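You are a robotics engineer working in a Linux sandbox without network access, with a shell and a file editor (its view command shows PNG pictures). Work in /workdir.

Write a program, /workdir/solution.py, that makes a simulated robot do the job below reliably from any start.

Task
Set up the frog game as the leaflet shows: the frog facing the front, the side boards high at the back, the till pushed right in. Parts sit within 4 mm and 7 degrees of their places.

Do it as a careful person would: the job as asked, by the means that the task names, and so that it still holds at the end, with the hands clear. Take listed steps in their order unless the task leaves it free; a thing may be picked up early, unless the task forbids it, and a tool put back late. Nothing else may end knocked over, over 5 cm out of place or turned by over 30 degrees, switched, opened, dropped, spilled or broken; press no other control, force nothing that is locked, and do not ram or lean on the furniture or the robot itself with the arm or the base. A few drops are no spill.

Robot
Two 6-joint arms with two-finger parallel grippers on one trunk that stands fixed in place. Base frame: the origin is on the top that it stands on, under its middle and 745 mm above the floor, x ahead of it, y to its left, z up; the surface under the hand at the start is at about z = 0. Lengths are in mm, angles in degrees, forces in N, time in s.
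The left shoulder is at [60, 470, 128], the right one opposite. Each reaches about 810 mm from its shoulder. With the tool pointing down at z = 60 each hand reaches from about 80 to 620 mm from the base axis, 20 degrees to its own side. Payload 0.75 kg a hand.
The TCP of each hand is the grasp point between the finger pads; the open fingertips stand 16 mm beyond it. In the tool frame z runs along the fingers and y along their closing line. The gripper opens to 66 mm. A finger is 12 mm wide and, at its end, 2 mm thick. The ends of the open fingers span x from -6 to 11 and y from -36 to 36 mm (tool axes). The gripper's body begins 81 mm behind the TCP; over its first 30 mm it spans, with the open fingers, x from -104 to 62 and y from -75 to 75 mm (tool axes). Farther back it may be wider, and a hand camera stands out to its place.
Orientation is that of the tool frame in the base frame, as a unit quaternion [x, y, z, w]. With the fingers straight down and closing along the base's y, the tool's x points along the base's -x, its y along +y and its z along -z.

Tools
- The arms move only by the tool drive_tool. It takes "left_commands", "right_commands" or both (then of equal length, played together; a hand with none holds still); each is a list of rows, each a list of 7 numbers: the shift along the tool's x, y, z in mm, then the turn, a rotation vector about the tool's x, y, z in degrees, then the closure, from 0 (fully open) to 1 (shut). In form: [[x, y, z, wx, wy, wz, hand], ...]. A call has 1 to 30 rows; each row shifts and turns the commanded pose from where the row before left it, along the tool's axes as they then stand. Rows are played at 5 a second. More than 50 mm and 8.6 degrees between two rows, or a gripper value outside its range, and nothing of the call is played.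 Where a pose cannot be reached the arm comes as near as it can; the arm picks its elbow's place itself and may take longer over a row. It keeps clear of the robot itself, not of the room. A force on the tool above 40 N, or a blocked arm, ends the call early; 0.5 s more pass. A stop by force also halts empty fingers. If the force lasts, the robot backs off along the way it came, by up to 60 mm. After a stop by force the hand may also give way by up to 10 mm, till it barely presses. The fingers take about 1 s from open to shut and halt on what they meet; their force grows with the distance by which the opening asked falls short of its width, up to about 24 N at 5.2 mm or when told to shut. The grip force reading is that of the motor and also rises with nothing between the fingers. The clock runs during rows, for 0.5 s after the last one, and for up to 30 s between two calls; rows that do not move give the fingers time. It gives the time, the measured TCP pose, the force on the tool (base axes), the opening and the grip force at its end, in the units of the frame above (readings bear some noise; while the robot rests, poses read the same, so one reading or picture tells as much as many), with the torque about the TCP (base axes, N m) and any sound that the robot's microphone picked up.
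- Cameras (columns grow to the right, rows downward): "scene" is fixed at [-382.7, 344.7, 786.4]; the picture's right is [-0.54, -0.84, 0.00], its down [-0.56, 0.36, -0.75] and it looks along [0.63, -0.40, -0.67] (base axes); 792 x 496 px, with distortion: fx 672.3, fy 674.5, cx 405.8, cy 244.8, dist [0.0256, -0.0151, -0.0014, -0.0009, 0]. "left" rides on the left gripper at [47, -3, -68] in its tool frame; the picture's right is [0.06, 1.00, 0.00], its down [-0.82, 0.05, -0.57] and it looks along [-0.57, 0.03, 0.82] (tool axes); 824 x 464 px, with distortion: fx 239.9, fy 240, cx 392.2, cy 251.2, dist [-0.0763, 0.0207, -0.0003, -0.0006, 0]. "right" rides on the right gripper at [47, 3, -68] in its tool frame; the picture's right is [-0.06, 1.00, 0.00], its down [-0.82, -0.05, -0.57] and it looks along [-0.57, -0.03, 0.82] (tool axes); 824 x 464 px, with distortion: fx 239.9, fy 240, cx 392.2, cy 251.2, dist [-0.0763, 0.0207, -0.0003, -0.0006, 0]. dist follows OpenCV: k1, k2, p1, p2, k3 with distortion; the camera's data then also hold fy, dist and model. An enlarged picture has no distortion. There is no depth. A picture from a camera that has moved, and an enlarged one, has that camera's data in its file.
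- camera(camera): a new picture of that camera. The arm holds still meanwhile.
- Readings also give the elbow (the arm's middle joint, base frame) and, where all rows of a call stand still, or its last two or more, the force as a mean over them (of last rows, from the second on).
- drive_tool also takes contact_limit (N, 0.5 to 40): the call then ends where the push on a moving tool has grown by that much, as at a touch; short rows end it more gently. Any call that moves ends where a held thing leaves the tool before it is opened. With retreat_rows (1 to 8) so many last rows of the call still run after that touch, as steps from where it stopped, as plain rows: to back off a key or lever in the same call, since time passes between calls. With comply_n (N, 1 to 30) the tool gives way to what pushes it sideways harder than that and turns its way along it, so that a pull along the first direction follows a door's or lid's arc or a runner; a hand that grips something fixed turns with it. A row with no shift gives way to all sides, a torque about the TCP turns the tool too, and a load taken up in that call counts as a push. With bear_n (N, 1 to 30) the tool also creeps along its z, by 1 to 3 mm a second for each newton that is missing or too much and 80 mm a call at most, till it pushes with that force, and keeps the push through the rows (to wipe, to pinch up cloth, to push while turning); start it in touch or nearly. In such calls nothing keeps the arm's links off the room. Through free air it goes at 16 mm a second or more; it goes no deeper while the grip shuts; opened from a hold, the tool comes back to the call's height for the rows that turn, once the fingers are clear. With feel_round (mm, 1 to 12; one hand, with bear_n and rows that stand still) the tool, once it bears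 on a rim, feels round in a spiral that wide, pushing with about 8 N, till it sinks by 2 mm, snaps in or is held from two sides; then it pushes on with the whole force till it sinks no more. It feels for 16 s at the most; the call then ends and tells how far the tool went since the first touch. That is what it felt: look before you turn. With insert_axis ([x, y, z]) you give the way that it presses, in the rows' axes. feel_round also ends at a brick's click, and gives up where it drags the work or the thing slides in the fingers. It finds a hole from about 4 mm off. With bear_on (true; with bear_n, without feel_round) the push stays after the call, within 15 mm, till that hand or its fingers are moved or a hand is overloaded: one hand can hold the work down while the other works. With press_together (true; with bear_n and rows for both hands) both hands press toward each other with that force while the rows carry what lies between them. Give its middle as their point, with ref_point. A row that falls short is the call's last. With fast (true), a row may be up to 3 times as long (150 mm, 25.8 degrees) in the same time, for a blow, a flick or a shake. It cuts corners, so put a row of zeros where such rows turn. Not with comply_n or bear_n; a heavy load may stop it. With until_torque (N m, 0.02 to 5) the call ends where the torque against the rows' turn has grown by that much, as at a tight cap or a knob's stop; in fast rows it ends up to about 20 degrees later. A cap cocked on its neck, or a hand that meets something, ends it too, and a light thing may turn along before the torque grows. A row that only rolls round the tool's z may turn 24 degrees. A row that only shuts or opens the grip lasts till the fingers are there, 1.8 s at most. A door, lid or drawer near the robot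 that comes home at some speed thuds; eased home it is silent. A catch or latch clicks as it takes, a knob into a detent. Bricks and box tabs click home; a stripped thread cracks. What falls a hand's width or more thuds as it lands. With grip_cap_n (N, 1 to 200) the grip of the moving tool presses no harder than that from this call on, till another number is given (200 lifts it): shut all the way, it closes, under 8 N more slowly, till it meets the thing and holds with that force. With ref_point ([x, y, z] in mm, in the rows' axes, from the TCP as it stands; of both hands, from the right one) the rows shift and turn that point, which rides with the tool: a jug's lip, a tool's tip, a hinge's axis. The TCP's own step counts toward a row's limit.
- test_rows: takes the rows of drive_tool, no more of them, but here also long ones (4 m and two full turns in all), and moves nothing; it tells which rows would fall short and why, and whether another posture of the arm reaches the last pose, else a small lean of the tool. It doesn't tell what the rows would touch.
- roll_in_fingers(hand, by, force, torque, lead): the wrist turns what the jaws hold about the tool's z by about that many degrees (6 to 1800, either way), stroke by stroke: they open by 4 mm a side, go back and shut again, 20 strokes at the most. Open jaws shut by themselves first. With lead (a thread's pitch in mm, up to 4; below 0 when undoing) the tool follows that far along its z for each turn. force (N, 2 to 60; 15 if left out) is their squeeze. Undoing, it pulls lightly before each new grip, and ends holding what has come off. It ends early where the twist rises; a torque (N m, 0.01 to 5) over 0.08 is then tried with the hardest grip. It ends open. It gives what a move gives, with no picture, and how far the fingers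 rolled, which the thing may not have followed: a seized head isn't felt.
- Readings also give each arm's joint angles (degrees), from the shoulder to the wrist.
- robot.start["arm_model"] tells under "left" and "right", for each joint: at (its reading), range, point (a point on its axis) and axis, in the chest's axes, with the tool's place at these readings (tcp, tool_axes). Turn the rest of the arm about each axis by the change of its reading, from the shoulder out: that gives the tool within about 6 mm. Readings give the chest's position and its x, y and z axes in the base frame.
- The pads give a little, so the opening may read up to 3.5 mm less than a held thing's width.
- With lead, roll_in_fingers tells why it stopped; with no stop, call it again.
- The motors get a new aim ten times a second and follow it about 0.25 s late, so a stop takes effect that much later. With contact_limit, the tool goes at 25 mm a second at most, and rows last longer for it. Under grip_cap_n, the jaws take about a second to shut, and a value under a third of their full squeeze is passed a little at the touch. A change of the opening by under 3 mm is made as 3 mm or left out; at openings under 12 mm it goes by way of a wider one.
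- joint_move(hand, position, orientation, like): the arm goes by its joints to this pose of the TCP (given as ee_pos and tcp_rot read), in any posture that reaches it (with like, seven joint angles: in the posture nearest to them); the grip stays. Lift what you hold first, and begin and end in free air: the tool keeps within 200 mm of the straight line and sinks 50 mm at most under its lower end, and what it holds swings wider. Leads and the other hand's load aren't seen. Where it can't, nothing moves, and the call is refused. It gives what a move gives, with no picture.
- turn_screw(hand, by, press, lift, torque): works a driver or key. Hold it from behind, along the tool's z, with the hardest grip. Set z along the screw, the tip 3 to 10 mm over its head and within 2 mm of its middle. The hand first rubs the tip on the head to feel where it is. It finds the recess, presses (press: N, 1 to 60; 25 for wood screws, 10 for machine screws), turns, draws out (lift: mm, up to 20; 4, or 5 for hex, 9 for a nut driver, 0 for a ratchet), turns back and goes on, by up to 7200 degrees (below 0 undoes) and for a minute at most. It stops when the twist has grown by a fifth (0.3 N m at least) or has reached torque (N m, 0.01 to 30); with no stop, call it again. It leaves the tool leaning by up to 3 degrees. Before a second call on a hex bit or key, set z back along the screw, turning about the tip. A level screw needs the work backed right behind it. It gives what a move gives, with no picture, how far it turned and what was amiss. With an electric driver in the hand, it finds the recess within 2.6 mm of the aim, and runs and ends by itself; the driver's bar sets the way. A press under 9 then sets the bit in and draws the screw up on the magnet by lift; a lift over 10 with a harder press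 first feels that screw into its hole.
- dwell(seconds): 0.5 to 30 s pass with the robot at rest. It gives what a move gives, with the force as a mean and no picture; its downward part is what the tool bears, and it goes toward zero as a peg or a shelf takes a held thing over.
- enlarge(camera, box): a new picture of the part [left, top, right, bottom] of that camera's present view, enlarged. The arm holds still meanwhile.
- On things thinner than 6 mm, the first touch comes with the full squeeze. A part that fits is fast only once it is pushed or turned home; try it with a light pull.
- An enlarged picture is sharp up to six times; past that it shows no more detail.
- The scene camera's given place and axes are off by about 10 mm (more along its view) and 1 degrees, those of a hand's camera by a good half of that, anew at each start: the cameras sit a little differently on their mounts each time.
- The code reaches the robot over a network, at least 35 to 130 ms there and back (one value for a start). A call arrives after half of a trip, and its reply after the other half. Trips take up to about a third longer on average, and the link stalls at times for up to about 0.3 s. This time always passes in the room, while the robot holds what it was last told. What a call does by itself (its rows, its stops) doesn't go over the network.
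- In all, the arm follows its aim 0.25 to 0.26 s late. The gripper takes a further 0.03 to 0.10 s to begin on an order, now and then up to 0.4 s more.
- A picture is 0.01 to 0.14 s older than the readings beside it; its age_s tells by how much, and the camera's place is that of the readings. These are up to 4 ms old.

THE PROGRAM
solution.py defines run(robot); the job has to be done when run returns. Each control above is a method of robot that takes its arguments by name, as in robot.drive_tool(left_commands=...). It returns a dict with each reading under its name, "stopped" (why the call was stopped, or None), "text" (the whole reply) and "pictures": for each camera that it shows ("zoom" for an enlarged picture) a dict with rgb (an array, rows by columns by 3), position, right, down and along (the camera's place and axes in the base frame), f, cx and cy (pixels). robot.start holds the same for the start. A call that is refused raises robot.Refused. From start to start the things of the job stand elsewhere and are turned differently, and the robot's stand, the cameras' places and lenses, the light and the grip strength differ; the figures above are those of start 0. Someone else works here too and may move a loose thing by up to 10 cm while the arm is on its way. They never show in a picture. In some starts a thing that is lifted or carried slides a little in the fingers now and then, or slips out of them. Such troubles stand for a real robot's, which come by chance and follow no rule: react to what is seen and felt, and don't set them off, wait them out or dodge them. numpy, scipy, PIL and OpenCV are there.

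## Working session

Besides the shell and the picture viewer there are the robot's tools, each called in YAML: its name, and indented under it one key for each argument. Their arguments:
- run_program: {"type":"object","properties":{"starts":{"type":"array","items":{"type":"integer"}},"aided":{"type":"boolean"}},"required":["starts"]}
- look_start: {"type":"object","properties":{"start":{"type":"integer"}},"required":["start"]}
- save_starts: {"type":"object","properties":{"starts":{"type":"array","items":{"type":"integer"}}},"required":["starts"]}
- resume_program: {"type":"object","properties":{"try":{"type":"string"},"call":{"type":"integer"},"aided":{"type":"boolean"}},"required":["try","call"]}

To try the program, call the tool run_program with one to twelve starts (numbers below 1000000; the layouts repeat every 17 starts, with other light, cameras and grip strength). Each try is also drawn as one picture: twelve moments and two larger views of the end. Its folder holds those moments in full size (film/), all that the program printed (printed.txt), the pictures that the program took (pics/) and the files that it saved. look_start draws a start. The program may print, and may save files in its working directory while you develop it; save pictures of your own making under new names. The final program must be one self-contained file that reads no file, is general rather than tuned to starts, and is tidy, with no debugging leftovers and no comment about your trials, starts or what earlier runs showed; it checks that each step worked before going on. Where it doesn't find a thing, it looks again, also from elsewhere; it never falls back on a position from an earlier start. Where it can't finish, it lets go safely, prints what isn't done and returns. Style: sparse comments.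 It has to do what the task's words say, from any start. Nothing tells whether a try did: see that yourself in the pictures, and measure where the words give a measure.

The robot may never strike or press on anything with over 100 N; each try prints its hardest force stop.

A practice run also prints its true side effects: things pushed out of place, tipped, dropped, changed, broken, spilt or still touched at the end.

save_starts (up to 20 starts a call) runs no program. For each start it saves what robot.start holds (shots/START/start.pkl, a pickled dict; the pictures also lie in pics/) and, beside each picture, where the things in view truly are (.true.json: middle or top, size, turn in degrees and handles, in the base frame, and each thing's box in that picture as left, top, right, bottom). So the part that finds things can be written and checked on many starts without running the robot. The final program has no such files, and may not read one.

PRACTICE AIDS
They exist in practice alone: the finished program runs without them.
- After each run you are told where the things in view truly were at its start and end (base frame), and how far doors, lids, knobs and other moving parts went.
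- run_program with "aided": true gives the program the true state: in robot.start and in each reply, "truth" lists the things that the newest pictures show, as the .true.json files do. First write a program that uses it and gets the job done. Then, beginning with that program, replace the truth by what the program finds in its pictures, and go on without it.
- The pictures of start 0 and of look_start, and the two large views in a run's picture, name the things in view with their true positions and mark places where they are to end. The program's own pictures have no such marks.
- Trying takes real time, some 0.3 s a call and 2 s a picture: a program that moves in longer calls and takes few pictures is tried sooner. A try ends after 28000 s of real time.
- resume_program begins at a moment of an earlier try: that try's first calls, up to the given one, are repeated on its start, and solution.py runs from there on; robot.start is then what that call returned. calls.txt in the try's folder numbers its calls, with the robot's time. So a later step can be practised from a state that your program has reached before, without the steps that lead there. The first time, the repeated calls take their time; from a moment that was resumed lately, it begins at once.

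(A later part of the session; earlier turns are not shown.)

```bash
cd /workdir; cat src/i_game.py
```

```text
# ---------------------------------------------------------------- handling the parts

class Hands(Table):
    """Picks parts up, passes them on, and puts them in their seats."""

    def taking_cost(self, arm, part, grasp, things):
        tool = part.T @ grasp.T
        cost = grasp.cost + arm.strain([tool, above(tool, 70)]) if tool[2, 2] < -0.2 else np.inf
        if cost < np.inf:
            hand = arm.hand_points(grasp.opening)
            tips = hand[:, 2] > 0
            cost += crowding(things + [(TABLE, np.eye(4))], apply(tool, hand[~tips]))
            cost += crowding(things, apply(tool, hand[tips]), 7)
        return cost

    def seating(self, arm, part, tool, opening):
        """The cost of seating the part with the tool at this pose in its frame, and the better seat."""
        hand, things, options = arm.hand_points(opening), self.obstacles(part), []
        for seat in part.seats:
            first, last = (self.cabinet @ seat @ part.way[k] @ tool for k in (0, -1))
            cost = arm.strain([shift(z=30) @ first, first, last])
            if cost < np.inf:
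                P = np.vstack([apply(T, hand[hand[:, 2] < 0]) for T in (first, last)])
                cost += crowding(things, P) if room(things, P) > 1 else np.inf
            options.append((cost, seat))
        return min(options, key=lambda o: o[0])

    def choose(self, part, arms, things, direct=True, indirect=True):
        """The best arm and grasp: one that leads straight to the seat, or else one for moving the part."""
        options = []
        for arm in arms:
            for grasp in part.grasps if direct else ():
                cost = self.taking_cost(arm, part, grasp, things) + 40 * (arm.hand != part.hand)
                if cost < np.inf:
                    options.append((cost + self.seating(arm, part, grasp.T, grasp.opening)[0], arm, grasp))
            for grasp in part.passing if indirect else ():
                askew = 0 if part in self.boards else 180 - tilt_of(grasp.T)
                options.append((self.taking_cost(arm, part, grasp, things) + 110 + 0.6 * askew, arm, grasp))
        cost, arm, grasp = min(options, key=lambda o: o[0], default=(np.inf, None, None))
        if cost == np.inf:
            raise Trouble(f"there is no grasp for the {part.name}")
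        log("plan", part.name, cost, arm.hand, grasp.T[:3, 3], to_vec(inv(turn(y=180)) @ grasp.T)[3:], grasp.width)
        return arm, grasp

    def close_on(self, arm, part, grasp):
        """Shuts the fingers on the part, which they centre and square."""
        off = to_vec(inv(arm.T) @ part.T @ grasp.T)
        arm.grasp = grasp
        arm.grip(0)
        log("grasp off", off, "width", arm.width)
        if not arm.holds():
            part.lost = not self.other(arm).held
            raise Trouble(f"the {part.name} was not gripped")
        arm.held, arm.hold = part, to_pose(off * [1, 0, 1, 0, 1, 0]) @ inv(grasp.T)
        part.racked, part.views = False, []

    def let_go(self, arm):
        part, arm.held = arm.held, None
        part.T = arm.T @ arm.hold
        arm.grip(min(arm.grasp.opening, arm.grasp.width + 12))
        arm.rise(40)
        arm.bias = np.zeros(6)

    def pick(self, part, direct=True):
        """Lifts the part and returns the arm that has it."""
        grasp = None
        try:
            for _ in range(4):
                before = part.T
                arm, grasp = self.choose(part, self.arms, self.obstacles(part), direct)
                self.park(self.other(arm))
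                arm.opening = grasp.opening
                self.travel(arm, above(part.T @ grasp.T, 65))
                self.refit(arm, part)
                if norm(to_vec(inv(before) @ part.T)) < 8:
                    break
            arm.approach(above(part.T @ grasp.T, 35))
            self.refit(arm, part)
            arm.go(part.T @ grasp.T, 8)
            self.close_on(arm, part, grasp)
        except Trouble:
            for other in set(part.grasps + part.passing) if grasp else ():
                other.cost += 25 * np.exp(-(norm(to_vec(inv(grasp.T) @ other.T)) / 20) ** 2)
            raise
        arm.rise(50)
        return arm

    def set_down(self, arm, things=()):
        """Puts the held part on a free patch of the table, as nearly upright as may be; a board as nearly flat."""
        part, things, body = arm.held, self.obstacles() + list(things), arm.body()
        now, hand = arm.T @ arm.hold, arm.hand_points(arm.grasp.opening)
        T = turn(x=90) if part in self.boards else np.eye(4)
        axis = unit(np.cross((T @ inv(arm.hold))[:3, 2], (0, 0, -1)))
        for tilt in range(0, 180, 3):
            tool = part.model.grounded(turn(*tilt * axis) @ T) @ inv(arm.hold)
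            if apply(tool, hand[hand[:, 2] < 0])[:, 2].min() > 6 and tool[2, 2] < -0.6:
                break
        options = []
        for x, y, yaw in product(range(200, 440, 30), range(190, 460, 30), range(-180, 180, 45)):
            goal = flat(x, y * arm.side, yaw_of(now) + yaw) @ tool
            options.append((0.1 * norm(goal[:2, 3] - now[:2, 3]) + 0.2 * abs(yaw), goal))
        goal = cheapest(options, lambda G: arm.strain([G, shift(z=70) @ G]), lambda G: crowding(things, apply(G, body), 40))
        if goal is None:
            raise Trouble(f"there is no room for the {part.name}")
        log("set down", part.name, tilt, goal[:3, 3])
        self.travel(arm, shift(z=45) @ goal)
        arm.go(shift(z=-2) @ goal, 8)
        self.let_go(arm)
        part.T, part.lost = flat(*(goal @ arm.hold)[:2, 3], yaw_of(goal @ arm.hold)) @ part.rest, tilt > 0

    def hand_over(self, giver):
        """Passes a board to the other hand, clear of the table's things, and returns that arm."""
        part, taker, things = giver.held, self.other(giver), self.obstacles()
        direct = taker.hand == part.hand
        in_hand = [(model, inv(giver.T @ giver.hold) @ T) for model, T in giver.things()[:3]]
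        choice = [g for g in (part.grasps if direct else part.passing) if g.width < 10
                  and (not direct or self.seating(taker, part, g.T, g.opening)[0] < np.inf)]
        grasp = min(choice, key=lambda g: g.cost + crowding(in_hand, apply(g.T, taker.hand_points(g.opening)), 25))
        holds = ((giver, inv(giver.hold), giver.body()), (taker, grasp.T, taker.hand_points(grasp.opening)))
        options = [(0.1 * z + 0.03 * abs(y) + 0.03 * abs(abs(yaw) - 90) + 0.7 * abs(roll), flat(x, y, yaw, z) @ turn(x=roll))
                   for x, y, z, yaw, roll in product((170, 210, 250, 290), (-40, 0, 40), (135, 160, 185, 210),
                                                     range(-170, 180, 20), range(-45, 46, 15))]
        T = cheapest(options, lambda T: sum(a.strain([T @ G, above(T @ G, 70)]) for a, G, _ in holds),
                     lambda T: sum(crowding(things, apply(T @ G, P), 35) for _, G, P in holds))
        if T is None:
            raise Trouble(f"the hands cannot meet to pass the {part.name}")
        log("meeting", T[:3, 3], yaw_of(T), tilt_of(T))
        at_meeting = giver.things(giver.solve(T @ inv(giver.hold)))
        self.watch(taker, part.model, T, T[:3, 1], things + at_meeting + giver.things(), apply(T, (0, 0, 30)))
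        self.travel(giver, T @ inv(giver.hold))
        self.sight([giver, taker], part)
        giver.go(T @ inv(giver.hold), 15)
        self.sight([giver, taker], part)
        _, grasp = self.choose(part, [taker], things + giver.things()[:3], direct, not direct)
        taker.opening = grasp.opening
        self.travel(taker, above(part.T @ grasp.T, 60))
        taker.approach(above(part.T @ grasp.T, 35))
        taker.go(part.T @ grasp.T, 8)
        self.close_on(taker, part, grasp)
        self.let_go(giver)
        self.park(giver)
        return taker

    def off_course(self, part, step=np.eye(4)):
        """How far the part's keys are from where this step of its way wants them, in the seat's axes."""
        return apply(inv(self.cabinet @ part.seat) @ part.T, part.keys) - apply(step, part.keys)

    def sits(self, part, slack=0.0):
        misses = [apply(inv(self.cabinet) @ part.T, part.keys) - apply(seat, part.keys) for seat in part.seats]
        log("sits", part.name, min(misses, key=lambda m: norm(m).max()).ravel())
        return norm(np.array(misses)).max(1).min() < part.play + slack

    def insert(self, arms, part):
        """Lines the held part up and takes it along its way. Where it doesn't get in, it comes back out."""
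        arm, done = arms[0], False
        tool = lambda step: self.cabinet @ part.seat @ step @ inv(arm.hold)
        for _ in range(3):
            arm.approach(tool(part.way[0]), apply(arm.hold, part.keys), 1.0)
            self.sight(arms, part)
            miss = self.off_course(part, part.way[0])
            log("lined up", miss.ravel())
            if norm(miss[:, :2]).max() < 1.3 and np.abs(miss[:, 2]).max() < 3:
                break
        outside = arm.fk(arm.aim)
        try:
            for step in part.way[1:]:
                arm.go(tool(step), 5)
                self.sight(arms, part)
                log("step", self.off_course(part, step).ravel(), arm.force)
                if norm(self.off_course(part, step)).max() > 4.5:
                    break
            else:
                done = True
        finally:
            if not done and arm.holds():
                arm.go(outside, 8)
        return done

    def place(self, arm, part):
        arms, T = [arm, self.other(arm)], self.cabinet @ part.seat @ part.way[0]
        tool = T @ inv(arm.hold)
        things = [t for G in (tool, shift(z=30) @ tool, self.cabinet @ part.seat @ part.way[-1] @ inv(arm.hold))
                  for t in arm.things(arm.reach(G))]
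        if abs(arm.T[1, 3]) < 150:
            self.travel(arm, shift(z=30) @ tool)
        target = apply(T, (part.keys.mean(0) + part.model.skin.mean(0)) / 2)
        self.watch(arms[1], part.model, T, tool[:3, 1], self.obstacles() + things + arm.things(), target)
        self.travel(arm, shift(z=30) @ tool)
        self.sight(arms, part)
        if not any(self.insert(arms, part) for _ in range(4)):
            raise Trouble(f"the {part.name} does not go in")
        self.let_go(arm)
        if part is self.till:
            self.push_home(arms)
        else:
            self.sight(arms, part)

    def in_bay(self):
        miss = self.off_course(self.till)
        return not self.till.lost and miss[:, 1].min() > -76 and np.abs(miss[:, [0, 2]]).max() < 12

    def push_home(self, arms):
        """Pushes at the till's front with the shut fingers till it meets the cabinet."""
        arm, till = arms[0], self.till
        arm.opening, seat, options = 0, self.cabinet @ till.seat, []
        hand, things = arm.hand_points(0), self.obstacles(till) + arms[1].things()
        for yaw, lean in product((0, 90, 180, -90), range(-20, 21, 10)):
            tool = down(26, 0, 20, yaw, lean) @ shift(-3, 0, -16)
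            P = apply(tool, hand)
            tool = shift(y=-8 - P[P[:, 2] < 42, 1].max()) @ tool
            ends = [seat @ shift(y=y) @ tool for y in (self.off_course(till)[:, 1].min() - 14, 0)]
            cost = arm.strain([shift(z=z) @ G for G in ends for z in (0, 60)])
            options.append((cost + crowding(things, np.vstack([apply(G, hand) for G in ends]), 25), tool))
        tool = min(options, key=lambda o: o[0])[1]
        at = lambda y, z=0: self.cabinet @ till.seat @ shift(0, y, z) @ tool
        for beyond in (3, 6, 10):
            out = self.off_course(till)[:, 1].min() - 12
            arm.opening = 0
            self.travel(arm, at(out, 50))
            arm.go(at(out), 10)
            arm.go(at(beyond), 4)
            short = (inv(self.cabinet) @ (arm.T - at(0)))[1, 3]
            log("pushed", to_vec(inv(at(0)) @ arm.T), arm.force, short)
            arm.go(at(min(short, 0) - 15), 8)
            arm.rise(50)
            till.T = self.cabinet @ till.seat @ shift(y=min(short, 0))
            arm.grip(40)
            self.sight(arms, till)
            if self.off_course(till)[:, 1].min() > -1.5:
                return


# ---------------------------------------------------------------- the job

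POST, PIVOT = np.array([131.1, -84.5, TOP + 22]), np.array([-54.0, 35.0])
UP = np.array([0, 0, 1])


class Game(Hands):
    def turned(self, angle):
        """The cabinet as it stands after a pull at its front right post has turned it by the angle."""
        return self.cabinet @ shift(*PIVOT) @ turn(z=angle) @ shift(*-PIVOT)

    def watch_cabinet(self, arm, things):
        self.watch(arm, CABINET, self.cabinet, UP, self.obstacles() + things, apply(self.cabinet, TOP * UP))

    def turn_cabinet(self, wanted):
        """Turns the cabinet by its front right post till wanted(), the angle still to go, is used up."""
        arm, options = self.right, []
        for grasp in grasps(CABINET, shift(*POST), 10, ALONG, 15, 32, leans=range(-30, 31, 10)):
            ends = [T @ grasp.T for T in (self.cabinet, self.turned(wanted()))]
            cost = grasp.cost + arm.strain([shift(z=z) @ G for G in ends for z in (0, 70)])
            options.append((cost + crowding(self.obstacles(), apply(ends[0], HAND), 25), grasp))
        grasp = arm.grasp = min(options, key=lambda o: o[0])[1]
        self.park(self.left)
        arm.opening = grasp.opening
        self.travel(arm, shift(z=70) @ self.cabinet @ grasp.T)
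        self.watch_cabinet(self.left, [t for a in (0, wanted()) for t in arm.things(arm.reach(self.turned(a) @ grasp.T))]
                           + arm.things())
        self.sight(self.arms)
        arm.approach(shift(z=40) @ self.cabinet @ grasp.T)
        arm.go(self.cabinet @ grasp.T, 8)
        arm.grip(0)
        log("post", arm.width, wanted())
        if not arm.holds():
            raise Trouble("the cabinet's post was not gripped")
        lever = POST[:2] - PIVOT
        for _ in range(14):
            angle = np.clip(wanted(), -7, 7)
            if abs(angle) < 1:
                break
            goal, before = self.turned(angle) @ grasp.T, arm.T[:3, 3]
            goal[:3, 3] += arm.fk(arm.aim)[:3, 3] - (self.cabinet @ grasp.T)[:3, 3]
            arm.go(goal, 6)
            dx, dy, _ = (arm.T[:3, 3] - before) @ self.cabinet[:3, :3]
            self.move_cabinet(self.turned(np.degrees((lever[0] * dy - lever[1] * dx) / (lever @ lever))))
            self.sight(self.arms, loose=3)
            log("turned", angle, self.cabinet[:2, 3], yaw_of(self.cabinet), arm.force, arm.T[:3, 3] - arm.fk(arm.aim)[:3, 3])
        arm.go(arm.T, 6)
        arm.grip(grasp.opening)
        arm.rise(70)
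        self.sight(self.arms, loose=3)

    def clear_lane(self):
        """The robot's own mast may stand where the till has to start from; then the cabinet is turned away."""
        till = self.till
        lane = np.vstack([apply(till.seat @ step, TILL.skin) for step in till.way])

        def wanted(gap=12):
            return next((a for a in range(45) if MAST.distance(apply(self.turned(a), lane)) > gap), 45)

        if wanted(8) > 0:
            swept = [(CABINET, self.turned(a)) for a in np.linspace(0, wanted() + 3, 5)]
            if room(swept, apply(till.T, TILL.skin)) < 30:
                self.set_down(self.pick(till, direct=False), swept)
            self.turn_cabinet(wanted)

    def turn_back(self, start):
        """Brings the cabinet back near to where it stood, as far as the mast lets it."""
        knob = apply(self.till.seat, TILL.skin)

        def wanted(distance=36, angle=20):
            near = lambda T: norm(T[:2, 3] - start[:2, 3]) < distance and abs(yaw_of(inv(start) @ T)) < angle
            stop = lambda T: near(T) or MAST.distance(apply(T, knob)) < 8
            return next((a for a in range(0, -45, -1) if stop(self.turned(a))), 0)

        if wanted(43, 25) < 0:
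            self.turn_cabinet(wanted)

    def fit_in(self, part):
        """Takes the part one stage on, from wherever it is."""
        arm = next((a for a in self.arms if a.held), None)
        if arm is None:
            if part.lost:
                self.find(part)
                part.seated = self.sits(part)
            if part is self.till and self.in_bay():
                self.park(self.left)
                self.watch(self.left, TILL, part.T, UP, self.obstacles() + self.right.things(), part.T[:3, 3])
                self.push_home(self.arms)
                part.seated = self.sits(part)
                return
            if part.seated:
                return
            if part is self.till:
                self.clear_lane()
            arm = self.pick(part)
        cost, part.seat = self.seating(arm, part, inv(arm.hold), arm.grasp.opening)
        if cost < np.inf:
            self.place(arm, part)
            part.seated = self.sits(part)
            part.lost = not (part.seated or part is self.till)
        elif part in self.boards and part.passing:
            self.hand_over(arm)
        else:
            self.set_down(arm)

    def recover(self):
        """Takes stock after a trouble and gets the hands clear. Small parts are put down for a new grasp."""
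        for arm in self.arms:
            arm.read(arm.robot.dwell(seconds=1))
            if arm.held and not arm.holds():
                part, arm.held = arm.held, None
                part.T = arm.T @ arm.hold
                part.lost = not (part is self.till and self.in_bay())
        for arm in self.arms:
            close = arm.opening == 0 or room(self.things(), apply(arm.T, arm.body())) < 40
            if not arm.held:
                arm.grip(min(arm.width + 14, OPEN))
            if close:
                arm.rise(70)
        for arm in self.arms:
            if not arm.held:
                self.park(arm)
        if self.astray:
            self.find_cabinet_again()
        for arm in self.arms:
            if arm.held and arm.held not in self.boards:
                self.set_down(arm)

    def attempt(self, step, *args):
        """Runs a step. Tells whether it went without trouble."""
        try:
            step(*args)
            return True
        except Trouble as trouble:
            print(str(trouble)[:150])
            log("TROUBLE", trouble)
        for _ in range(3):
            try:
                self.recover()
                break
            except Trouble as trouble:
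                log("TROUBLE2", trouble)
        return False

    def inspect(self):
        """Looks at the game from both sides and notes which parts have left their places."""
        for arm in self.arms:
            self.park(arm)
        for arm in self.arms:
            self.watch_cabinet(arm, self.other(arm).things())
        for part in self.parts:
            if part.seated and part is not self.till:
                try:
                    self.sight(self.arms, part)
                    part.lost = not self.sits(part, 2.5)
                except Trouble:
                    part.lost = True
                part.seated = not part.lost

    def free_hands(self):
        for arm in self.arms:
            if arm.held:
                self.set_down(arm)

    def assemble(self):
        start = self.cabinet = calibrate(self.arms)
        self.attempt(self.survey, self.parts[:4] + [self.till])
        self.attempt(self.find_rack)
        for _ in range(3):
            for part in self.parts:
                failures = 0
                for _ in range(10):
                    if not part.seated and failures < 5:
                        log("=====", part.name)
                        failures += not self.attempt(self.fit_in, part)
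                any(self.attempt(self.free_hands) for _ in range(3))
            any(self.attempt(self.turn_back, start) for _ in range(2))
            log("===== inspect")
            self.attempt(self.inspect)
            if all(part.seated for part in self.parts):
                break
        log("cabinet moved", to_vec(inv(start) @ self.cabinet))


def run(robot):
    game = Game(robot)
    try:
        game.assemble()
    except Trouble as trouble:
        print(trouble)
    for arm in game.arms:
        game.attempt(game.park, arm)
    missing = [part.name for part in game.parts if not part.seated]
    print("Not in place: " + ", ".join(missing) if missing else "The frog game is set up.")
    return game
```

```bash
cd /workdir; cat src/a_base.py src/b_solid.py src/c_models.py src/g_parts.py
```

```text
"""Sets up the frog game: frog, paddle wheel, bridges, back board, side boards, till.

Every part has a small solid model. Its edges are fitted to the hand cameras' pictures, both to
find the part and to steer it, in the fingers, onto its place on the cabinet.
"""
from itertools import product

import cv2
import numpy as np
from scipy.sparse.csgraph import dijkstra
from scipy.spatial import ConvexHull
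from scipy.spatial.transform import Rotation


# ---------------------------------------------------------------- poses (4 x 4, mm and degrees)

def pose(p=(0, 0, 0), R=None):
    T = np.eye(4)
    T[:3, 3] = p
    if R is not None:
        T[:3, :3] = R
    return T


def shift(x=0.0, y=0.0, z=0.0):
    return pose((x, y, z))


def turn(x=0.0, y=0.0, z=0.0):
    return pose(R=Rotation.from_rotvec([x, y, z], degrees=True).as_matrix())


def to_pose(v):
    return shift(*v[:3]) @ turn(*v[3:])


def to_vec(T):
    return np.r_[T[:3, 3], Rotation.from_matrix(T[:3, :3]).as_rotvec(degrees=True)]


def inv(T):
    return pose(-T[:3, :3].T @ T[:3, 3], T[:3, :3].T)


def apply(T, P):
    return np.asarray(P, float) @ T[:3, :3].T + T[:3, 3]


def norm(v):
    return np.linalg.norm(v, axis=-1)


def unit(v):
    return v / np.maximum(norm(v), 1e-9)[..., None]


def wrap(angle):
    return (angle + 180) % 360 - 180


def yaw_of(T):
    return np.degrees(np.arctan2(T[1, 0] - T[0, 1], T[0, 0] + T[1, 1]))


def tilt_of(T):
    return np.degrees(np.arccos(np.clip(T[2, 2], -1, 1)))


def flat(x, y, yaw, z=0.0):
    c, s = np.cos(np.radians(yaw)), np.sin(np.radians(yaw))
    return np.array([[c, -s, 0, x], [s, c, 0, y], [0, 0, 1, z], [0, 0, 0, 1]])


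def from_axes(origin, axes):
    u, _, vt = np.linalg.svd(np.transpose(axes))
    return pose(origin, u @ vt)


def down(x, y, z, yaw=0.0, lean=0.0):
    """A tool pose with the fingers down; they point towards the camera's side by lean."""
    return flat(x, y, yaw, z) @ turn(y=180 + lean)


def above(tool, height):
    """The tool pose drawn back, as nearly upwards as the plane of its pads allows."""
    up = (0, 0, 1) - 0.02 * tool[:3, 2]
    return shift(*height * unit(up - (up @ tool[:3, 1]) * tool[:3, 1])) @ tool


# ---------------------------------------------------------------- solid models

class Solid:
    """A convex piece of one colour, with points along its edges. Unseen pieces only hide others."""

    def __init__(self, points, colour, seen=True, creases=False, step=1.0):
        points = np.asarray(points, float)
        hull = ConvexHull(points)
        eq = hull.equations
        self.points, self.colour, self.volume = points[hull.vertices], colour, hull.volume
        self.planes = eq[np.unique(np.round(eq, 4) + 0.0, axis=0, return_index=True)[1]]
        rows = []
        for i, (corners, others) in enumerate(zip(hull.simplices, hull.neighbors) if seen else ()):
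            for k, j in enumerate(others):
                bend = eq[i, :3] @ eq[j, :3]
                if j < i or bend > 0.9999:
                    continue
                a, b = points[np.delete(corners, k)]
                n = max(1, int(norm(b - a) / step))
                along = a + (b - a) * ((np.arange(n) + 0.5) / n)[:, None]
                rest = np.r_[unit(b - a), eq[i, :3], eq[j, :3], creases and bend < 0.6]
                rows.append(np.c_[along, np.tile(rest, (n, 1))])
        self.edges = np.vstack(rows) if rows else np.zeros((0, 13))


class Model:
    """Solids, and the rims of upright round holes in them: (x, y, radius, top, colour)."""

    def __init__(self, solids, holes=()):
        self.solids = solids
        self.planes = np.vstack([s.planes for s in solids])
        self.starts = np.cumsum([0] + [len(s.planes) for s in solids[:-1]])
        self.points = np.vstack([s.points for s in solids])
        edges = [s.edges for s in solids]
        colours = [np.full(len(s.edges), s.colour) for s in solids]
        for x, y, r, top, colour in holes:
            a = np.linspace(0, 2 * np.pi, max(24, int(6 * r)), endpoint=False)
            c, s, o = np.cos(a), np.sin(a), np.zeros(len(a))
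            edges.append(np.c_[x + r * c, y + r * s, o + top, -s, c, o, o, o, o + 1, -c, -s, o, o])
            colours.append(np.full(len(a), colour))
        self.edges, self.colours = np.vstack(edges), np.concatenate(colours)
        self.rims = np.arange(len(self.edges)) >= sum(len(s.edges) for s in solids)
        self.solid_colours = np.array([s.colour for s in solids])
        self.skin = thinned(np.vstack([self.points, self.edges[:, :3]]), 10)
        self.bounds = np.array([self.points.min(0), self.points.max(0)])
        self.middle = self.bounds.mean(0)

    def grounded(self, T, z=0.0):
        """The pose T, raised or lowered till the model's lowest point is at the height z."""
        return shift(z=z - apply(T, self.points)[:, 2].min()) @ T

    def tumbles(self):
        """The ways in which the model can lie on a flat top."""
        centre = np.average([s.points.mean(0) for s in self.solids], 0, [s.volume for s in self.solids])
        planes, kept = ConvexHull(self.points).equations, []
        normals, heights = planes[:, :3], -planes @ np.r_[centre, 1]
        for k in np.argsort(heights):
            if (heights[k] * normals @ normals[k] < heights + 0.1).all() and all(n @ normals[k] < 0.93 for n in kept):
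                kept.append(normals[k])
        return [self.grounded(pose(R=Rotation.align_vectors([[0, 0, -1]], [n])[0].as_matrix())) for n in kept]

    def distance(self, P, most=30.0):
        """About how far the nearest of the points lies outside the model."""
        P = P[((P > self.bounds[0] - most) & (P < self.bounds[1] + most)).all(1)]
        gaps = (P @ self.planes[:, :3].T + self.planes[:, 3]).astype(np.float32)
        return np.maximum.reduceat(gaps, self.starts, axis=1).min(initial=most)

    def mismatch(self, T):
        """How far the model, moved by T, sticks out of its own shape."""
        gaps = apply(T, self.skin) @ self.planes[:, :3].T + self.planes[:, 3]
        return np.maximum.reduceat(gaps, self.starts, axis=1).min(1).max()

    def cast(self, origin, rays):
        """How far along each ray the model begins (inf: missed), and the colour there."""
        slope = (rays @ self.planes[:, :3].T).astype(np.float32)
        gap = (self.planes[:, :3] @ origin + self.planes[:, 3]).astype(np.float32)
        slope[slope == 0] = 1e-9
        t = -gap / slope
        enter = np.maximum.reduceat(np.where(slope < 0, t, -np.inf), self.starts, axis=1)
        leave = np.minimum.reduceat(np.where(slope > 0, t, np.inf), self.starts, axis=1)
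        enter[(enter >= leave) | (enter <= 0)] = np.inf
        return enter.min(1), self.solid_colours[enter.argmin(1)]


def thinned(P, cell):
    return P[np.unique(np.round(P / cell), axis=0, return_index=True)[1]]


def filled(corners, step=15):
    """A grid of points between the eight corners of a box or wedge."""
    c = corners.reshape(2, 2, 2, 3)
    for axis in range(3):
        a, b = c.take(0, axis), c.take(1, axis)
        c = np.linspace(a, b, int(norm(b - a).max() / step) + 2, axis=axis)
    return c.reshape(-1, 3)


def box(xs, ys, zs):
    return np.array([(x, y, z) for x in xs for y in ys for z in zs], float)


def slab(outline, axis, span):
    """A flat outline drawn out along an axis."""
    return np.vstack([np.insert(np.array(outline, float), axis, s, axis=1) for s in span])


def lathe(centre, axis, profile, n=12):
    """Rings (place along the axis, radius) round an axis through centre."""
    a = (np.arange(n) + 0.5) * 2 * np.pi / n
    ring = np.c_[np.cos(a), np.sin(a)]
    return np.vstack([slab(np.array(centre) + r * ring, axis, [s]) for s, r in profile])


def egg(centre, radii, lean=0.0):
    lat = np.radians(np.linspace(-78, 78, 7))
    ball = lathe((0, 0), 2, zip(np.sin(lat), np.cos(lat)), 14)
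    return apply(shift(*centre) @ turn(x=lean), ball * radii)


# ---------------------------------------------------------------- the game's parts
# The cabinet's frame: origin on the table under its middle, x to its right, y to its back.

GREEN, BRASS, STEEL, RED, CREAM, WOOD, BROWN, BLACK = range(8)
TABLE_TINT, TABLE_LIGHT = (0.10, -0.10), 4.75
TOP = 62.0


def ramp(x, lo, hi):
    return np.clip((x - lo) / (hi - lo), 0, 1)


def tints(rgb):
    """Red and blue against green, and lightness, as logarithms."""
    R, G, B = np.moveaxis(np.log(rgb + 8), -1, 0)
    return R - G, B - G, G


def likeness(rgb, colour):
    """How well white-balanced pixels suit a colour, or one colour for each row, from 0 to 1."""
    if np.ndim(colour):
        out = np.zeros(rgb.shape[:-1], np.float32)
        for c in np.unique(colour):
            out[colour == c] = likeness(rgb[colour == c], c)
        return out
    r, b, light = tints(rgb)
    if colour == GREEN:
        return ramp(r, 0.0, -0.12) * ramp(b, -0.6, -0.45)
    if colour == BRASS:
        return ramp(b, -0.35, -0.55) * ramp(r, 0.6, 0.45)
    if colour == STEEL:
        return ramp(r - b, 0.16, 0.08) * ramp(r, -0.2, -0.12) * ramp(light, 3.6, 4.0)
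    if colour == RED:
        return ramp(r, 0.22, 0.4) * ramp(b, -0.38, -0.24)
    if colour == CREAM:
        return ramp(r + b, -0.02, -0.07) * ramp(b, -0.42, -0.3) * ramp(r, -0.12, -0.04)
    if colour == WOOD:
        return ramp(b, -0.16, -0.26) * ramp(b, -0.7, -0.55) * ramp(r, 0.5, 0.38) * ramp(r, 0.02, 0.1)
    if colour == BROWN:
        return ramp(r, 0.15, 0.3)
    return ramp(light, 4.5, 4.2) * ramp(np.abs(r), 0.25, 0.12)


def channel(x, y, yaw):
    """A brass post with a slot; (x, y) is the slot's closed end, which lies towards yaw."""
    cheeks = [slab([(3.5 * s, 0), (7.5 * s, 0), (7.5 * s, 32), (5 * s, 32), (3.5 * s, 29)], 0, (0, -8))
              for s in (-1, 1)]
    return [Solid(apply(flat(x, y, yaw, TOP), p), BRASS) for p in cheeks + [box((0, 2.5), (-7.5, 7.5), (0, 32))]]


def cabinet_model():
    solids = [Solid(box((-140, 140), (-110, 110), (TOP - 8, TOP)), GREEN),
              Solid(box((-140, 140), (-110, 110), (0, 9)), BROWN, creases=True)]
    for s in (-1, 1):
        solids += [Solid(lathe((s * x, y), 2, [(TOP, 3), (TOP + 9.5, 3), (TOP + 11.2, 1.5)]), BRASS)
                   for x, y in ((20, 35), (56, -60), (114, -60))]
        solids += channel(119.2 * s, 100.2, 90 - 90 * s) + channel(131.1, 87.2 * s, 90 * s)
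        solids += channel(-131.1, 87.2 * s, 90 * s)
        fork = (19.2 * s, 22.8 * s)
        solids.append(Solid(box(fork, (-68.9, -51.1), (TOP, TOP + 21)), BRASS))
        solids += [Solid(slab(np.array([(3.6, 21), (8.9, 21), (8.9, 34), (5.1, 34), (3.6, 31)]) * (t, 1)
                              + (-60, TOP), 0, fork), BRASS) for t in (-1, 1)]
        solids += [Solid(box((a * s, b * s), (-110, 110), (9, TOP - 8)), BROWN, creases=True)
                   for a, b in ((52, 60), (129, 140))]
    holes = ((-85, 45), (85, 45), (-85, -60), (0, -60), (85, -60))
    return Model(solids, [(x, y, 16.85, TOP, GREEN) for x, y in holes])


def frog_model():
    solids = [Solid(box((-27, 27), (-28, 28), (0, 12)), BRASS, creases=True),
              Solid(egg((0, 4, 26), (16, 22, 15)), BRASS),
              Solid(egg((0, -14.3, 46.7), (16.4, 16.6, 5.9), -31), BRASS),
              Solid(egg((0, -17, 33), (16, 15, 3), 10), BRASS),
              Solid(egg((0, -16, 39.5), (13.6, 10.7, 5.2)), BROWN, seen=False)]
    for s in (-1, 1):
        solids += [Solid(egg((16.6 * s, 16.5, 19), (6.3, 10.5, 7.5)), BRASS),
                   Solid(egg((8.9 * s, -11, 52.2), (4.2, 4.2, 4.2)), BRASS)]
    return Model(solids, [(20 * s, 0, 3.7, 12, BRASS) for s in (-1, 1)])


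def wheel_model():
    paddles = [Solid(apply(turn(x=a), box((-17, 17), (-19, 19), (-1.5, 1.5))), BRASS) for a in (45, 135)]
    return Model(paddles + [Solid(lathe((0, 0), 0, [(-29, 3), (29, 3)]), STEEL)])


def bridge_model():
    a = np.linspace(0, np.pi, 11)
    outer, inner = (np.vstack([(r, 0), np.c_[r * np.cos(a), 16 + r * np.sin(a)], (-r, 0)]) for r in (22.5, 19.5))
    solids = [Solid(slab(np.vstack([outer[k:k + 2], inner[k:k + 2]]), 1, (-9, 9)), STEEL) for k in range(12)]
    solids += [Solid(lathe((x, 0), 2, [(0, 8), (8, 8)], 20), STEEL, creases=True) for x in (-29, 29)]
    return Model(solids, [(x, 0, 3.6, 8, STEEL) for x in (-29, 29)])


def till_model():
    walls = (((-50, -46), (0, 84)), ((46, 50), (0, 84)), ((-50, 50), (0, 1)), ((-50, 50), (80, 84)))
    return Model([Solid(box(xs, ys, (0, 36)), WOOD) for xs, ys in walls] + [
        Solid(box((-50, 50), (0, 84), (0, 4)), WOOD),
        Solid(box((-58, 58), (-8, 0), (0, 42)), RED),
        Solid(lathe((0, 21), 1, [(-8, 4.5), (-18, 4.5)]), BRASS),
        Solid(lathe((0, 21), 1, [(-18, 9), (-27.5, 9)], 16), BRASS)])


def obstacle(*pieces):
    return Model([Solid(p, BLACK, seen=False) for p in pieces])


def board_model(outline, colour):
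    return Model([Solid(slab(outline, 1, (-3, 3)), colour)])


TIP, ROOT = box((-2.1, 8.3), (-0.1, 0.3), (16,)), box((-23.9, 20.4), (6, 26.8), (-45,))
KNUCKLE = box((-26, 22), (6, 38), (-45, -90))
FINGER = np.vstack([filled(np.stack([TIP, ROOT], 1), 8), filled(KNUCKLE)])
BLOCKS = (box((-22, 22), (-75, 75), (-81, -105)), box((34, 64), (-20, 20), (-58, -100)),
          box((-104, 35), (-25, 25), (-98, -145)), box((-35, 35), (-35, 35), (-145, -220)))
TUBE = box((-35, 35), (-35, 35), (-235, 130))
HAND, SLEEVE = np.vstack([filled(b, 14) for b in BLOCKS]), filled(TUBE, 36)


def finger_model(width):
    """The two fingers in the tool's frame. Only their ends are fitted."""
    between = lambda s: TIP + s * (ROOT - TIP)
    pieces = ((TIP, between(0.62)), (between(0.6), ROOT), (between(0.62), KNUCKLE))
    return Model([Solid((np.vstack(p) + (0, width / 2, 0)) * (1, s, 1), BLACK, seen=k == 0)
                  for s in (-1, 1) for k, p in enumerate(pieces)])


CABINET, FROG, WHEEL, BRIDGE, TILL = cabinet_model(), frog_model(), wheel_model(), bridge_model(), till_model()
BACK = board_model([(s * x, z) for s in (-1, 1) for x, z in ((118, 0), (118, 75), (90, 97), (45, 111), (0, 115))], CREAM)
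SIDE = board_model([(-86, 0), (86, 0), (86, 75), (60, 75), (-86, 42)], RED)
BODY, FOREARM = obstacle(*BLOCKS), obstacle(TUBE)
TABLE = obstacle(box((-900, 900), (-900, 900), (-200, 0)))
RACK = obstacle(box((-75, 75), (-60, 60), (0, 24)))
LEAFLET = obstacle(slab([(0, 0), (193, 0), (112, 265)], 1, (-414, 6)))
MAST = obstacle(lathe((0, 0), 2, [(0, 48), (46, 48)]), lathe((0, 0), 2, [(46, 32), (600, 32)]))
ARM_FOOT = obstacle(lathe((0, 0), 2, [(0, 107), (22, 107)]), lathe((0, 0), 2, [(0, 88), (155, 88), (200, 50)]))

# ---------------------------------------------------------------- the parts, their grasps and their ways in

LEANS, ALL_ROUND = range(-40, 41, 10), range(-170, 181, 10)
ALONG, ACROSS = (90, -90), (0, 180)


class Grasp:
    """A tool pose in a part's frame, the width that the jaws meet there, and how little it is liked."""

    def __init__(self, T, width, opening, cost):
        self.T, self.width, self.opening, self.cost = T, width, opening, cost


def grasps(model, site, depth, yaws, width, opening, cost=0.0, leans=LEANS):
    """Grasps down the site's z axis, with the pads on the site and the fingertips depth beyond it."""
    found, fingers = [], finger_model(width + 4)
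    for yaw, lean in product(yaws, leans):
        T = site @ down(0, 0, 0, yaw, lean) @ shift(-3, 0, depth - 16 - 0.07 * min(abs(lean), 40))
        P = apply(inv(T), model.skin)
        if BODY.distance(P) > 6 and fingers.distance(P) > 0:
            found.append(Grasp(T, width, opening, cost + 0.3 * abs(lean)))
    return found


class Part:
    """seat: its place on the cabinet. way: the poses by which it gets there, from the seat.

    keys: its points that have to meet the cabinet. rest: how it stands before the job.
    passing: the grasps for moving it elsewhere first. views: pictures of it, where it lies askew.
    """

    def __init__(self, name, model, hand, seat, way, keys, grasps, rest=np.eye(4), twofold=True):
        self.name, self.model, self.hand, self.way, self.rest = name, model, hand, way, rest
        self.grasps = self.passing = grasps
        self.seats = [seat, seat @ turn(z=180)][:1 + twofold]
        self.seat, self.keys, self.play = seat, np.array(keys, float), 3.2
        self.yaws, self.tumbles = range(0, 180 if twofold else 360, 15), model.tumbles()
        self.T, self.views = None, []
        self.lost, self.racked, self.seated = True, False, False

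    def note(self, T, views=()):
        self.T, self.views, self.lost = T, list(views), False


def board(name, model, hand, seat, slot, grasps, passing):
    """One end goes in first and is brought up to the end of its slot; then the other end fits."""
    end = model.bounds[1, 0]
    tilted = lambda x, z: shift(end + x, 0, z) @ turn(y=np.degrees(6 / end)) @ shift(-end)
    way = [tilted(-3, 38), tilted(-3, 25), tilted(2.5, 25), shift(1, 0, 22), shift(z=-2)]
    part = Part(name, model, hand, seat, way, [(-end, 0, 0), (end, 0, 0)], grasps, shift(0, slot, 9), model is BACK)
    part.passing, part.play, part.racked = passing, 6.5, True
    part.tumbles = [model.grounded(turn(x=lean)) for lean in range(-90, 91, 18)]
    return part


def side_board(side, x, slot):
    faces = grasps(SIDE, shift(8, 0, 49), 14, ACROSS, 6, 26)
    faces += grasps(SIDE, shift(-36, 0, 40), 13, [180], 6, 26, leans=(30, 35, 40))
    passing = grasps(SIDE, shift(64, 0, 61), 14, [0], 6, 26, leans=(15, 20))
    for (along, width), face in product(((-22, 56), (-50, 50)), (90, -90)):
        edges = shift(along, 0, width / 2) @ turn(y=-6.4) @ turn(x=face)
        passing += grasps(SIDE, edges, 4, ACROSS, width, 66, 20 - 0.5 * along, (-20, 0, 20))
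    return board(f"{side} side board", SIDE, side, flat(x, 0, 90, TOP), slot, faces, passing)


def bridge(side, x):
    choice = grasps(BRIDGE, shift(z=37), 19, ACROSS, 18, 40)
    choice += grasps(BRIDGE, shift(z=19), 6, ALONG, 45, 62, 20, range(-110, 111, 10))
    for leg in (-21, 21):
        choice += grasps(BRIDGE, shift(leg, 0, 16), 8, ACROSS, 18, 36, 25, ALL_ROUND)
    return Part(f"{side} bridge", BRIDGE, "right", shift(x, -60, TOP), lowered(17, 4.5, -2), ends(29), choice)


def ends(x):
    return [(-x, 0, 0), (x, 0, 0)]


def lowered(*heights):
    return [shift(z=z) for z in heights]


def game_parts():
    """The parts in the leaflet's order."""
    frog = Part("frog", FROG, "right", shift(0, 35, TOP), lowered(17, 4.5, -2), ends(20),
                grasps(FROG, shift(z=7), 4, ALONG, 54, 66, 0, ALL_ROUND)
                + grasps(FROG, shift(z=7), 4, ACROSS, 56, 66, 25, ALL_ROUND), twofold=False)
    wheel = Part("paddle wheel", WHEEL, "right", shift(0, -60, TOP + 24), lowered(27, 15, 6, -2), ends(21),
                 grasps(WHEEL, shift(), 9, ALONG, 58, 66, 0, range(-70, 71, 10))
                 + grasps(WHEEL, shift(), 12, ACROSS, 29, 48, 15, range(-70, 71, 10)), shift(z=14.5))
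    tops = [g for x, z in ((0, 101), (30, 98), (-30, 98), (55, 94), (-55, 94))
            for g in grasps(BACK, shift(x, 0, z), 14, ACROSS, 6, 26, 0.25 * abs(x))]
    back = board("back board", BACK, "left", shift(0, 100.2, TOP), -42, tops, [])
    walls = grasps(TILL, shift(20, -4, 30), 12, ACROSS, 8, 28) + grasps(TILL, shift(48, 18, 27), 12, ALONG, 4, 24, 10)
    till = Part("till", TILL, "right", shift(0, -110, 9), [shift(0, y, z) for y, z in ((-93, 4.5), (-72, 4.5), (-31, 2))],
                [(-50, 84, 0), (50, 84, 0)], walls, twofold=False)
    till.passing = walls + grasps(TILL, shift(-20, -4, 30), 12, ACROSS, 8, 28) + grasps(TILL, shift(-48, 30, 27), 12, ALONG, 4, 24, 10)
    return [frog, wheel, bridge("left", -85), bridge("right", 85), back,
            side_board("right", 131.1, 0), side_board("left", -131.1, 42), till]
```

```bash
cd /workdir; cat src/d_vision.py
```

```text
# ---------------------------------------------------------------- fitting models to pictures

class Frame:
    """A pose to be estimated. It is believed to within sigma, along and about its own axes."""

    def __init__(self, T, sigma=None):
        self.T, self.prior = T.copy(), T.copy()
        self.sigma = None if sigma is None else np.repeat(sigma, 6 // len(sigma)).astype(float)


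def chained(frames):
    T = np.eye(4)
    for f in frames:
        T = T @ f.T
    return T


def camera_pose(picture):
    return from_axes(picture["position"], [picture[k] for k in ("right", "down", "along")])


class View:
    """A picture, the chain of frames that leads to its camera, and the things in it."""

    def __init__(self, picture, chain):
        self.rgb = cv2.GaussianBlur(picture["rgb"].astype(np.float32), (0, 0), 0.6)
        self.f = np.array([picture["f"], picture.get("fy", picture["f"])])
        self.c = np.array([picture["cx"], picture["cy"]])
        self.dist = np.array(picture.get("dist", np.zeros(5)), float)
        self.size = np.array(self.rgb.shape[1::-1])
        self.chain, self.things = chain, []

    def add(self, model, chain, fitted=True):
        self.things.append((model, chain, fitted))
        return self

    def pixels(self, uv):
        return cv2.remap(self.rgb, uv.astype(np.float32), None, cv2.INTER_LINEAR, borderMode=cv2.BORDER_REPLICATE)

    def balance(self):
        """Balances the colours by the fingers (the first thing in view), then finely by the table."""
        model, chain, _ = self.things[0]

        def grey(solids):
            blend = lambda P: np.random.default_rng(0).dirichlet(np.full(len(P), 0.7), 300) @ P
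            uv = self.project(apply(self.relative(chain), np.vstack([blend(s.points) for s in solids])))
            seen = self.pixels(uv[None, self.inside(uv)])[0] + 0.5
            seen = seen[seen.sum(1) > min(20, 0.5 * seen.sum(1).max())]
            return np.median(seen[seen.sum(1) < 2 * np.percentile(seen.sum(1), 30)], 0)

        ends, roots = grey(model.solids[::3]), grey(model.solids[1::3] + model.solids[2::3])
        self.rgb *= (30 * roots[1] / roots / max(ends[1], roots[1])).astype(np.float32)
        r, b, light = tints(self.rgb[:self.size[1] // 2:4, ::4].reshape(-1, 3))
        seen, table = np.c_[r, b][light > 4], np.array(TABLE_TINT)
        for width in (0.06, 0.05, 0.04, 0.03, 0.03):
            weight = np.exp(-0.5 * (norm(seen - table) / width) ** 2)
            table = (weight @ seen + 20 * table) / (weight.sum() + 20)
        if weight.sum() > 0.06 * len(light) and norm(table - TABLE_TINT) < 0.13:
            dim = TABLE_LIGHT - weight @ light[light > 4] / weight.sum()
            self.rgb *= np.exp(1.08 * np.insert(TABLE_TINT - table, 1, 0) + dim).astype(np.float32)

    def relative(self, chain):
        return inv(chained(self.chain)) @ chained(chain)

    def project(self, P):
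        xy = P[:, :2] / np.maximum(P[:, 2:], 1.0)
        x, y = xy.T
        k1, k2, p1, p2, k3 = self.dist
        r2 = x * x + y * y
        q = np.minimum(r2, 6.0)
        xy = xy * (1 + q * (k1 + q * (k2 + q * k3)))[:, None]
        xy += np.c_[2 * p1 * x * y + p2 * (q + 2 * x * x), p1 * (q + 2 * y * y) + 2 * p2 * x * y]
        return xy * self.f + self.c

    def rays(self, uv):
        uv = np.asarray(uv, float).reshape(-1, 2)
        P = np.c_[(uv - self.c) / self.f, np.ones(len(uv))]
        for _ in range(8 if self.dist.any() else 0):
            P[:, :2] += (uv - self.project(P)) / self.f
        return P

    def at_height(self, uv, z):
        """Where the rays through these pixels pass the height z."""
        C = chained(self.chain)
        d = self.rays(uv) @ C[:3, :3].T
        return C[:3, 3] + d * ((z - C[2, 3]) / np.minimum(d[:, 2], -0.05))[:, None]

    def silhouettes(self, model, T):
        """The outline in the picture and the colour of each solid, the lowest first."""
        camera, out = inv(chained(self.chain)), []
        for solid in sorted(model.solids, key=lambda s: (s.points @ T[2, :3]).max()):
            P = apply(camera @ T, solid.points)
            if P[:, 2].max() > 10:
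                uv = np.clip(self.project(P), -2000, 3000).astype(np.float32)
                out.append((cv2.convexHull(uv)[:, 0], solid.colour))
        return out

    def clear(self):
        """1 where a thing on the table or on the cabinet's top would show, 0 where known things are."""
        mask = np.ones(self.rgb.shape[:2], np.float32)
        for model, chain, _ in sorted(self.things, key=lambda t: t[0] is not CABINET):
            for outline, colour in self.silhouettes(model, chained(chain)):
                paint(mask, outline, int(colour == GREEN))
        return cv2.erode(mask, np.ones((3, 3)))

    def inside(self, uv, margin=3):
        return ((uv > margin) & (uv < self.size - 1 - margin)).all(1)

    def cast(self, rays):
        """Depth, colour and index of the nearest modelled thing along each ray."""
        depth = np.full(len(rays), np.inf)
        colour, index = np.full(len(rays), -1), np.full(len(rays), -1)
        for k, (model, chain, _) in enumerate(self.things):
            T = inv(self.relative(chain))
            t, c = model.cast(T[:3, 3], rays @ T[:3, :3].T)
            near = t < depth
            depth[near], colour[near], index[near] = t[near], c[near], k
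        return depth, colour, index

    def outline(self, model, chain, most=400):
        """The model's visible edge points: place, outward normal in the picture, colour, crease."""
        T = self.relative(chain)
        E = model.edges
        sight = inv(T)[:3, 3] - E[:, :3]
        a, b = (E[:, 6:9] * sight).sum(1) > 0, (E[:, 9:12] * sight).sum(1) > 0
        crease = a & b & (E[:, 12] > 0)
        P = apply(T, E[:, :3])
        uv = self.project(P)
        k = np.flatnonzero(((a != b) | crease) & (P[:, 2] > 15) & self.inside(uv))
        cell = 2.0
        while True:
            k = k[np.unique((uv[k] // cell) @ [1, 4096], return_index=True)[1]]
            if len(k) <= 1.5 * most:
                break
            cell *= 1.5
        E, P, uv, crease, colour = E[k], P[k], uv[k], crease[k], model.colours[k]
        along = self.project(P + 0.1 * E[:, 3:6] @ T[:3, :3].T) - uv
        normal = unit(along[:, ::-1] * [1, -1])
        out = self.project(P + 0.1 * (E[:, 6:9] + E[:, 9:12]) @ T[:3, :3].T) - uv
        normal *= np.where((out * normal).sum(1) < 0, -1, 1)[:, None]
        keep = norm(along) > 0.03 * self.f[0] / P[:, 2]
        keep &= self.cast(P / P[:, 2:])[0] > P[:, 2] - 0.5
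        depth, beyond, _ = self.cast(self.rays(uv + 1.5 * normal))
        rim = model.rims[k]
        keep &= crease | rim | ((depth > P[:, 2] - 0.5) & (beyond != colour))
        return E[keep, :3], normal[keep], colour[keep], crease[keep]

    def match(self, model, chain, reach, most=400):
        """Looks along each edge point's normal for the edge in the picture."""
        P, normal, colour, crease = self.outline(model, chain, most)
        if len(P) == 0:
            return P, normal, np.zeros((0, 2)), np.zeros(0)
        uv = self.project(apply(self.relative(chain), P))
        offsets = np.arange(-np.ceil(reach) - 4, np.ceil(reach) + 5)
        at = uv[:, None] + offsets[:, None] * normal[:, None]
        strip = sum(self.pixels(at + s * normal[:, None, ::-1] * [1, -1]) for s in (-1, 0, 1)) / 3
        inner, outer = strip[:, 1:-5], strip[:, 5:-1]
        slope = norm(strip[:, 4:-2] - strip[:, 2:-4])
        contrast = slope / (np.maximum(norm(inner), norm(outer)) + 20)
        own, other = likeness(inner, colour), likeness(outer, colour)
        agrees = np.where(crease[:, None], np.minimum(own, other), own * (1 - 0.8 * other))
        offsets = offsets[3:-3]
        quality = np.minimum(contrast / 0.1, 1) * agrees
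        peak = (slope[:, 1:-1] >= slope[:, :-2]) & (slope[:, 1:-1] > slope[:, 2:])
        score = quality[:, 1:-1] * peak * np.exp(-0.7 * (offsets[1:-1] / reach) ** 2)
        i, j = np.arange(len(P)), score.argmax(1) + 1
        lo, mid, hi = slope[i, j - 1], slope[i, j], slope[i, j + 1]
        found = offsets[j] + np.clip(0.5 * (hi - lo) / np.maximum(2 * mid - lo - hi, 1e-6), -0.5, 0.5)
        weight = quality[i, j] * (score[i, j - 1] > 0.08)
        return P, normal, uv + found[:, None] * normal, weight


def fit(views, reaches=(12, 6, 3, 2), most=400):
    """Moves all free frames till the models' edges lie on those in the pictures.

    Returns, by model, the share of its visible edge points that were met, and their number.
    """
    frames = []
    for v in views:
        for f in v.chain + [f for _, chain, fitted in v.things if fitted for f in chain]:
            if f.sigma is not None and f not in frames:
                frames.append(f)
    slot = {f: slice(6 * k, 6 * k + 6) for k, f in enumerate(frames)}
    for reach in reaches:
        matches = [(v, model, chain, *v.match(model, chain, reach, most))
                   for v in views for model, chain, fitted in v.things if fitted]
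        for width in (0.6 * reach, 0.4 * reach, 0.25 * reach, 0.25 * reach):
            H, g = np.zeros((6 * len(frames),) * 2), np.zeros(6 * len(frames))
            met = {}
            for v, model, chain, P, normal, target, weight in matches:
                Q = apply(v.relative(chain), P)
                uv = v.project(Q)
                miss = ((target - uv) * normal).sum(1)
                met.setdefault(model, []).extend((np.abs(miss) < 1.2) & (weight > 0.15))
                grad = np.stack([((v.project(Q + d) - uv) * normal).sum(1) for d in np.eye(3) * 0.01], 1) * 100
                J = np.zeros((len(P), len(g)))
                for sign, links in ((1, chain), (-1, v.chain)):
                    for k, f in enumerate(links):
                        if f in slot:
                            T = inv(v.relative(links[:k + 1]))
                            d = grad @ T[:3, :3].T
                            J[:, slot[f]] += sign * np.c_[d, np.radians(np.cross(apply(T, Q), d))]
                w = weight / (1 + (miss / (width + 0.3)) ** 2) ** 2 / (1 + 0.5 * width) ** 2
                H += J.T @ (J * w[:, None])
                g += J.T @ (miss * w)
            for f in frames:
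                H[slot[f], slot[f]] += np.diag(f.sigma ** -2)
                g[slot[f]] += to_vec(inv(f.T) @ f.prior) / f.sigma ** 2
            step = np.linalg.solve(H, g) if frames else g
            for f in frames:
                f.T = f.T @ to_pose(step[slot[f]])
    for f in frames:
        f.spread = np.sqrt(np.diag(np.linalg.inv(H))[slot[f]])
    return {model: (np.mean(m) if m else 0.0, len(m)) for model, m in met.items()}


def paint(canvas, outline, value):
    cv2.fillConvexPoly(canvas, np.round(outline * 16).astype(np.int32), value, shift=4)


class Finder:
    """Looks in one picture for the poses at which a model's silhouette covers its colours."""

    def __init__(self, view, model):
        self.view, self.model, self.main = view, model, model.solid_colours[0]
        clear = view.clear()
        maps = {c: likeness(view.rgb, c).astype(np.float32) * clear for c in set(model.solid_colours)}
        size = view.f[0] / (chained(view.chain)[2, 3] - 30) * norm(np.ptp(model.bounds, axis=0))
        heat = cv2.GaussianBlur(maps[self.main], (0, 0), size / 8) - 1.2 * cv2.blur(maps[self.main], (int(1.3 * size),) * 2)
        peaks = np.argwhere((heat == cv2.dilate(heat, np.ones((int(size / 3) + 1,) * 2))) & (heat > 0.03))
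        self.peaks = [p[::-1] for p in sorted(peaks, key=lambda p: -heat[tuple(p)])]
        self.shrink = min(1.0, 60 / size)
        shrunk = lambda m: cv2.resize(m, None, fx=self.shrink, fy=self.shrink, interpolation=cv2.INTER_AREA)
        self.maps, self.clear = {c: shrunk(m) for c, m in maps.items()}, shrunk(clear)
        self.play = int(size * self.shrink / 4) + 2

    def slide(self, T, play):
        """The best cover (1 at most) within so many pixels of the pose T, and the pose that has it."""
        view, middle = self.view, apply(T, self.model.middle)
        pieces = [((outline + 0.5) * self.shrink - 0.5, c) for outline, c in view.silhouettes(self.model, T)]
        corners = np.vstack([outline for outline, _ in pieces] or [[(0, 0), (999, 999)]])
        corner, span = np.floor(corners.min(0)) - 4, np.ceil(np.ptp(corners, axis=0)).astype(int) + 9
        if span.max() > 400:
            return 0, T
        masks = {c: np.zeros(span[::-1], np.float32) for c in self.maps}
        for outline, c in pieces:
            paint(masks[c], outline - corner, 1)
        whole = np.max(list(masks.values()), 0)
        ring = cv2.dilate(whole, np.ones((7, 7))) - whole
        crop = lambda m: cv2.warpAffine(m, np.c_[np.eye(2), play - corner], tuple(span + 2 * play))
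        overlap = lambda m, mask: cv2.matchTemplate(crop(m), mask, cv2.TM_CCORR)
        score = sum(overlap(m, 2 * masks[c] - ring) for c, m in self.maps.items()) - overlap(self.clear, whole)
        best = np.array(np.unravel_index(score.argmax(), score.shape))[::-1] - play
        centre = view.project(apply(inv(chained(view.chain)), [middle]))
        a, b = view.at_height(np.r_[centre, centre + best / self.shrink], middle[2])
        return score.max() / whole.sum(), shift(*(b - a)) @ T

    def guesses(self, rests, yaws, allowed=lambda T: True, seeds=6):
        """Covers and poses round the most likely spots, the best first."""
        found = []
        for peak in self.peaks:
            poses = []
            for rest in rests:
                x, y, z = apply(rest, self.model.middle)
                place = self.view.at_height(peak, z)[0]
                poses += filter(allowed, [flat(*place[:2], yaw) @ shift(-x, -y) @ rest for yaw in yaws])
            tries = sorted([self.slide(T, self.play) for T in poses], key=lambda t: -t[0])
            found += [self.slide(T, self.play) for _, T in tries[:8 + len(tries) // 20]]
            seeds -= bool(poses)
            if not seeds:
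                break
        return sorted(found, key=lambda t: -t[0])


def find_leaflet(view):
    """The leaflet's pose, from the white margin along its foot and its near side; None if it isn't seen."""
    clear = view.clear()
    paper = (2 * likeness(view.rgb, STEEL) - 1) * clear
    face = lambda y, s: np.stack(np.broadcast_arrays(0.39 * s, y, 0.92 * s), 1)
    along, up = np.linspace(-400, -10, 40), np.linspace(10, 150, 20)
    inner = np.vstack([face(along, 5), face(-5, up)])
    outer = np.vstack([face(along, 0) - (8, 0, 0), face(10, up)])
    places = np.mgrid[250:620:5, -420:-60:6, 0:1].reshape(3, -1).T
    camera, best = inv(chained(view.chain)), (12, None)
    for yaw in range(-21, 22, 3):
        def seen(P):
            uv = view.project(apply(camera, (places[:, None] + apply(flat(0, 0, yaw), P)).reshape(-1, 3)))
            return cv2.remap(paper, uv.astype(np.float32).reshape(len(places), -1, 2), None, cv2.INTER_LINEAR)

        score = np.minimum(seen(inner), -seen(outer)).sum(1)
        if score.max() > best[0]:
            best = score.max(), flat(*places[score.argmax(), :2], yaw)
    log("leaflet", best[0])
    return best[1]
```

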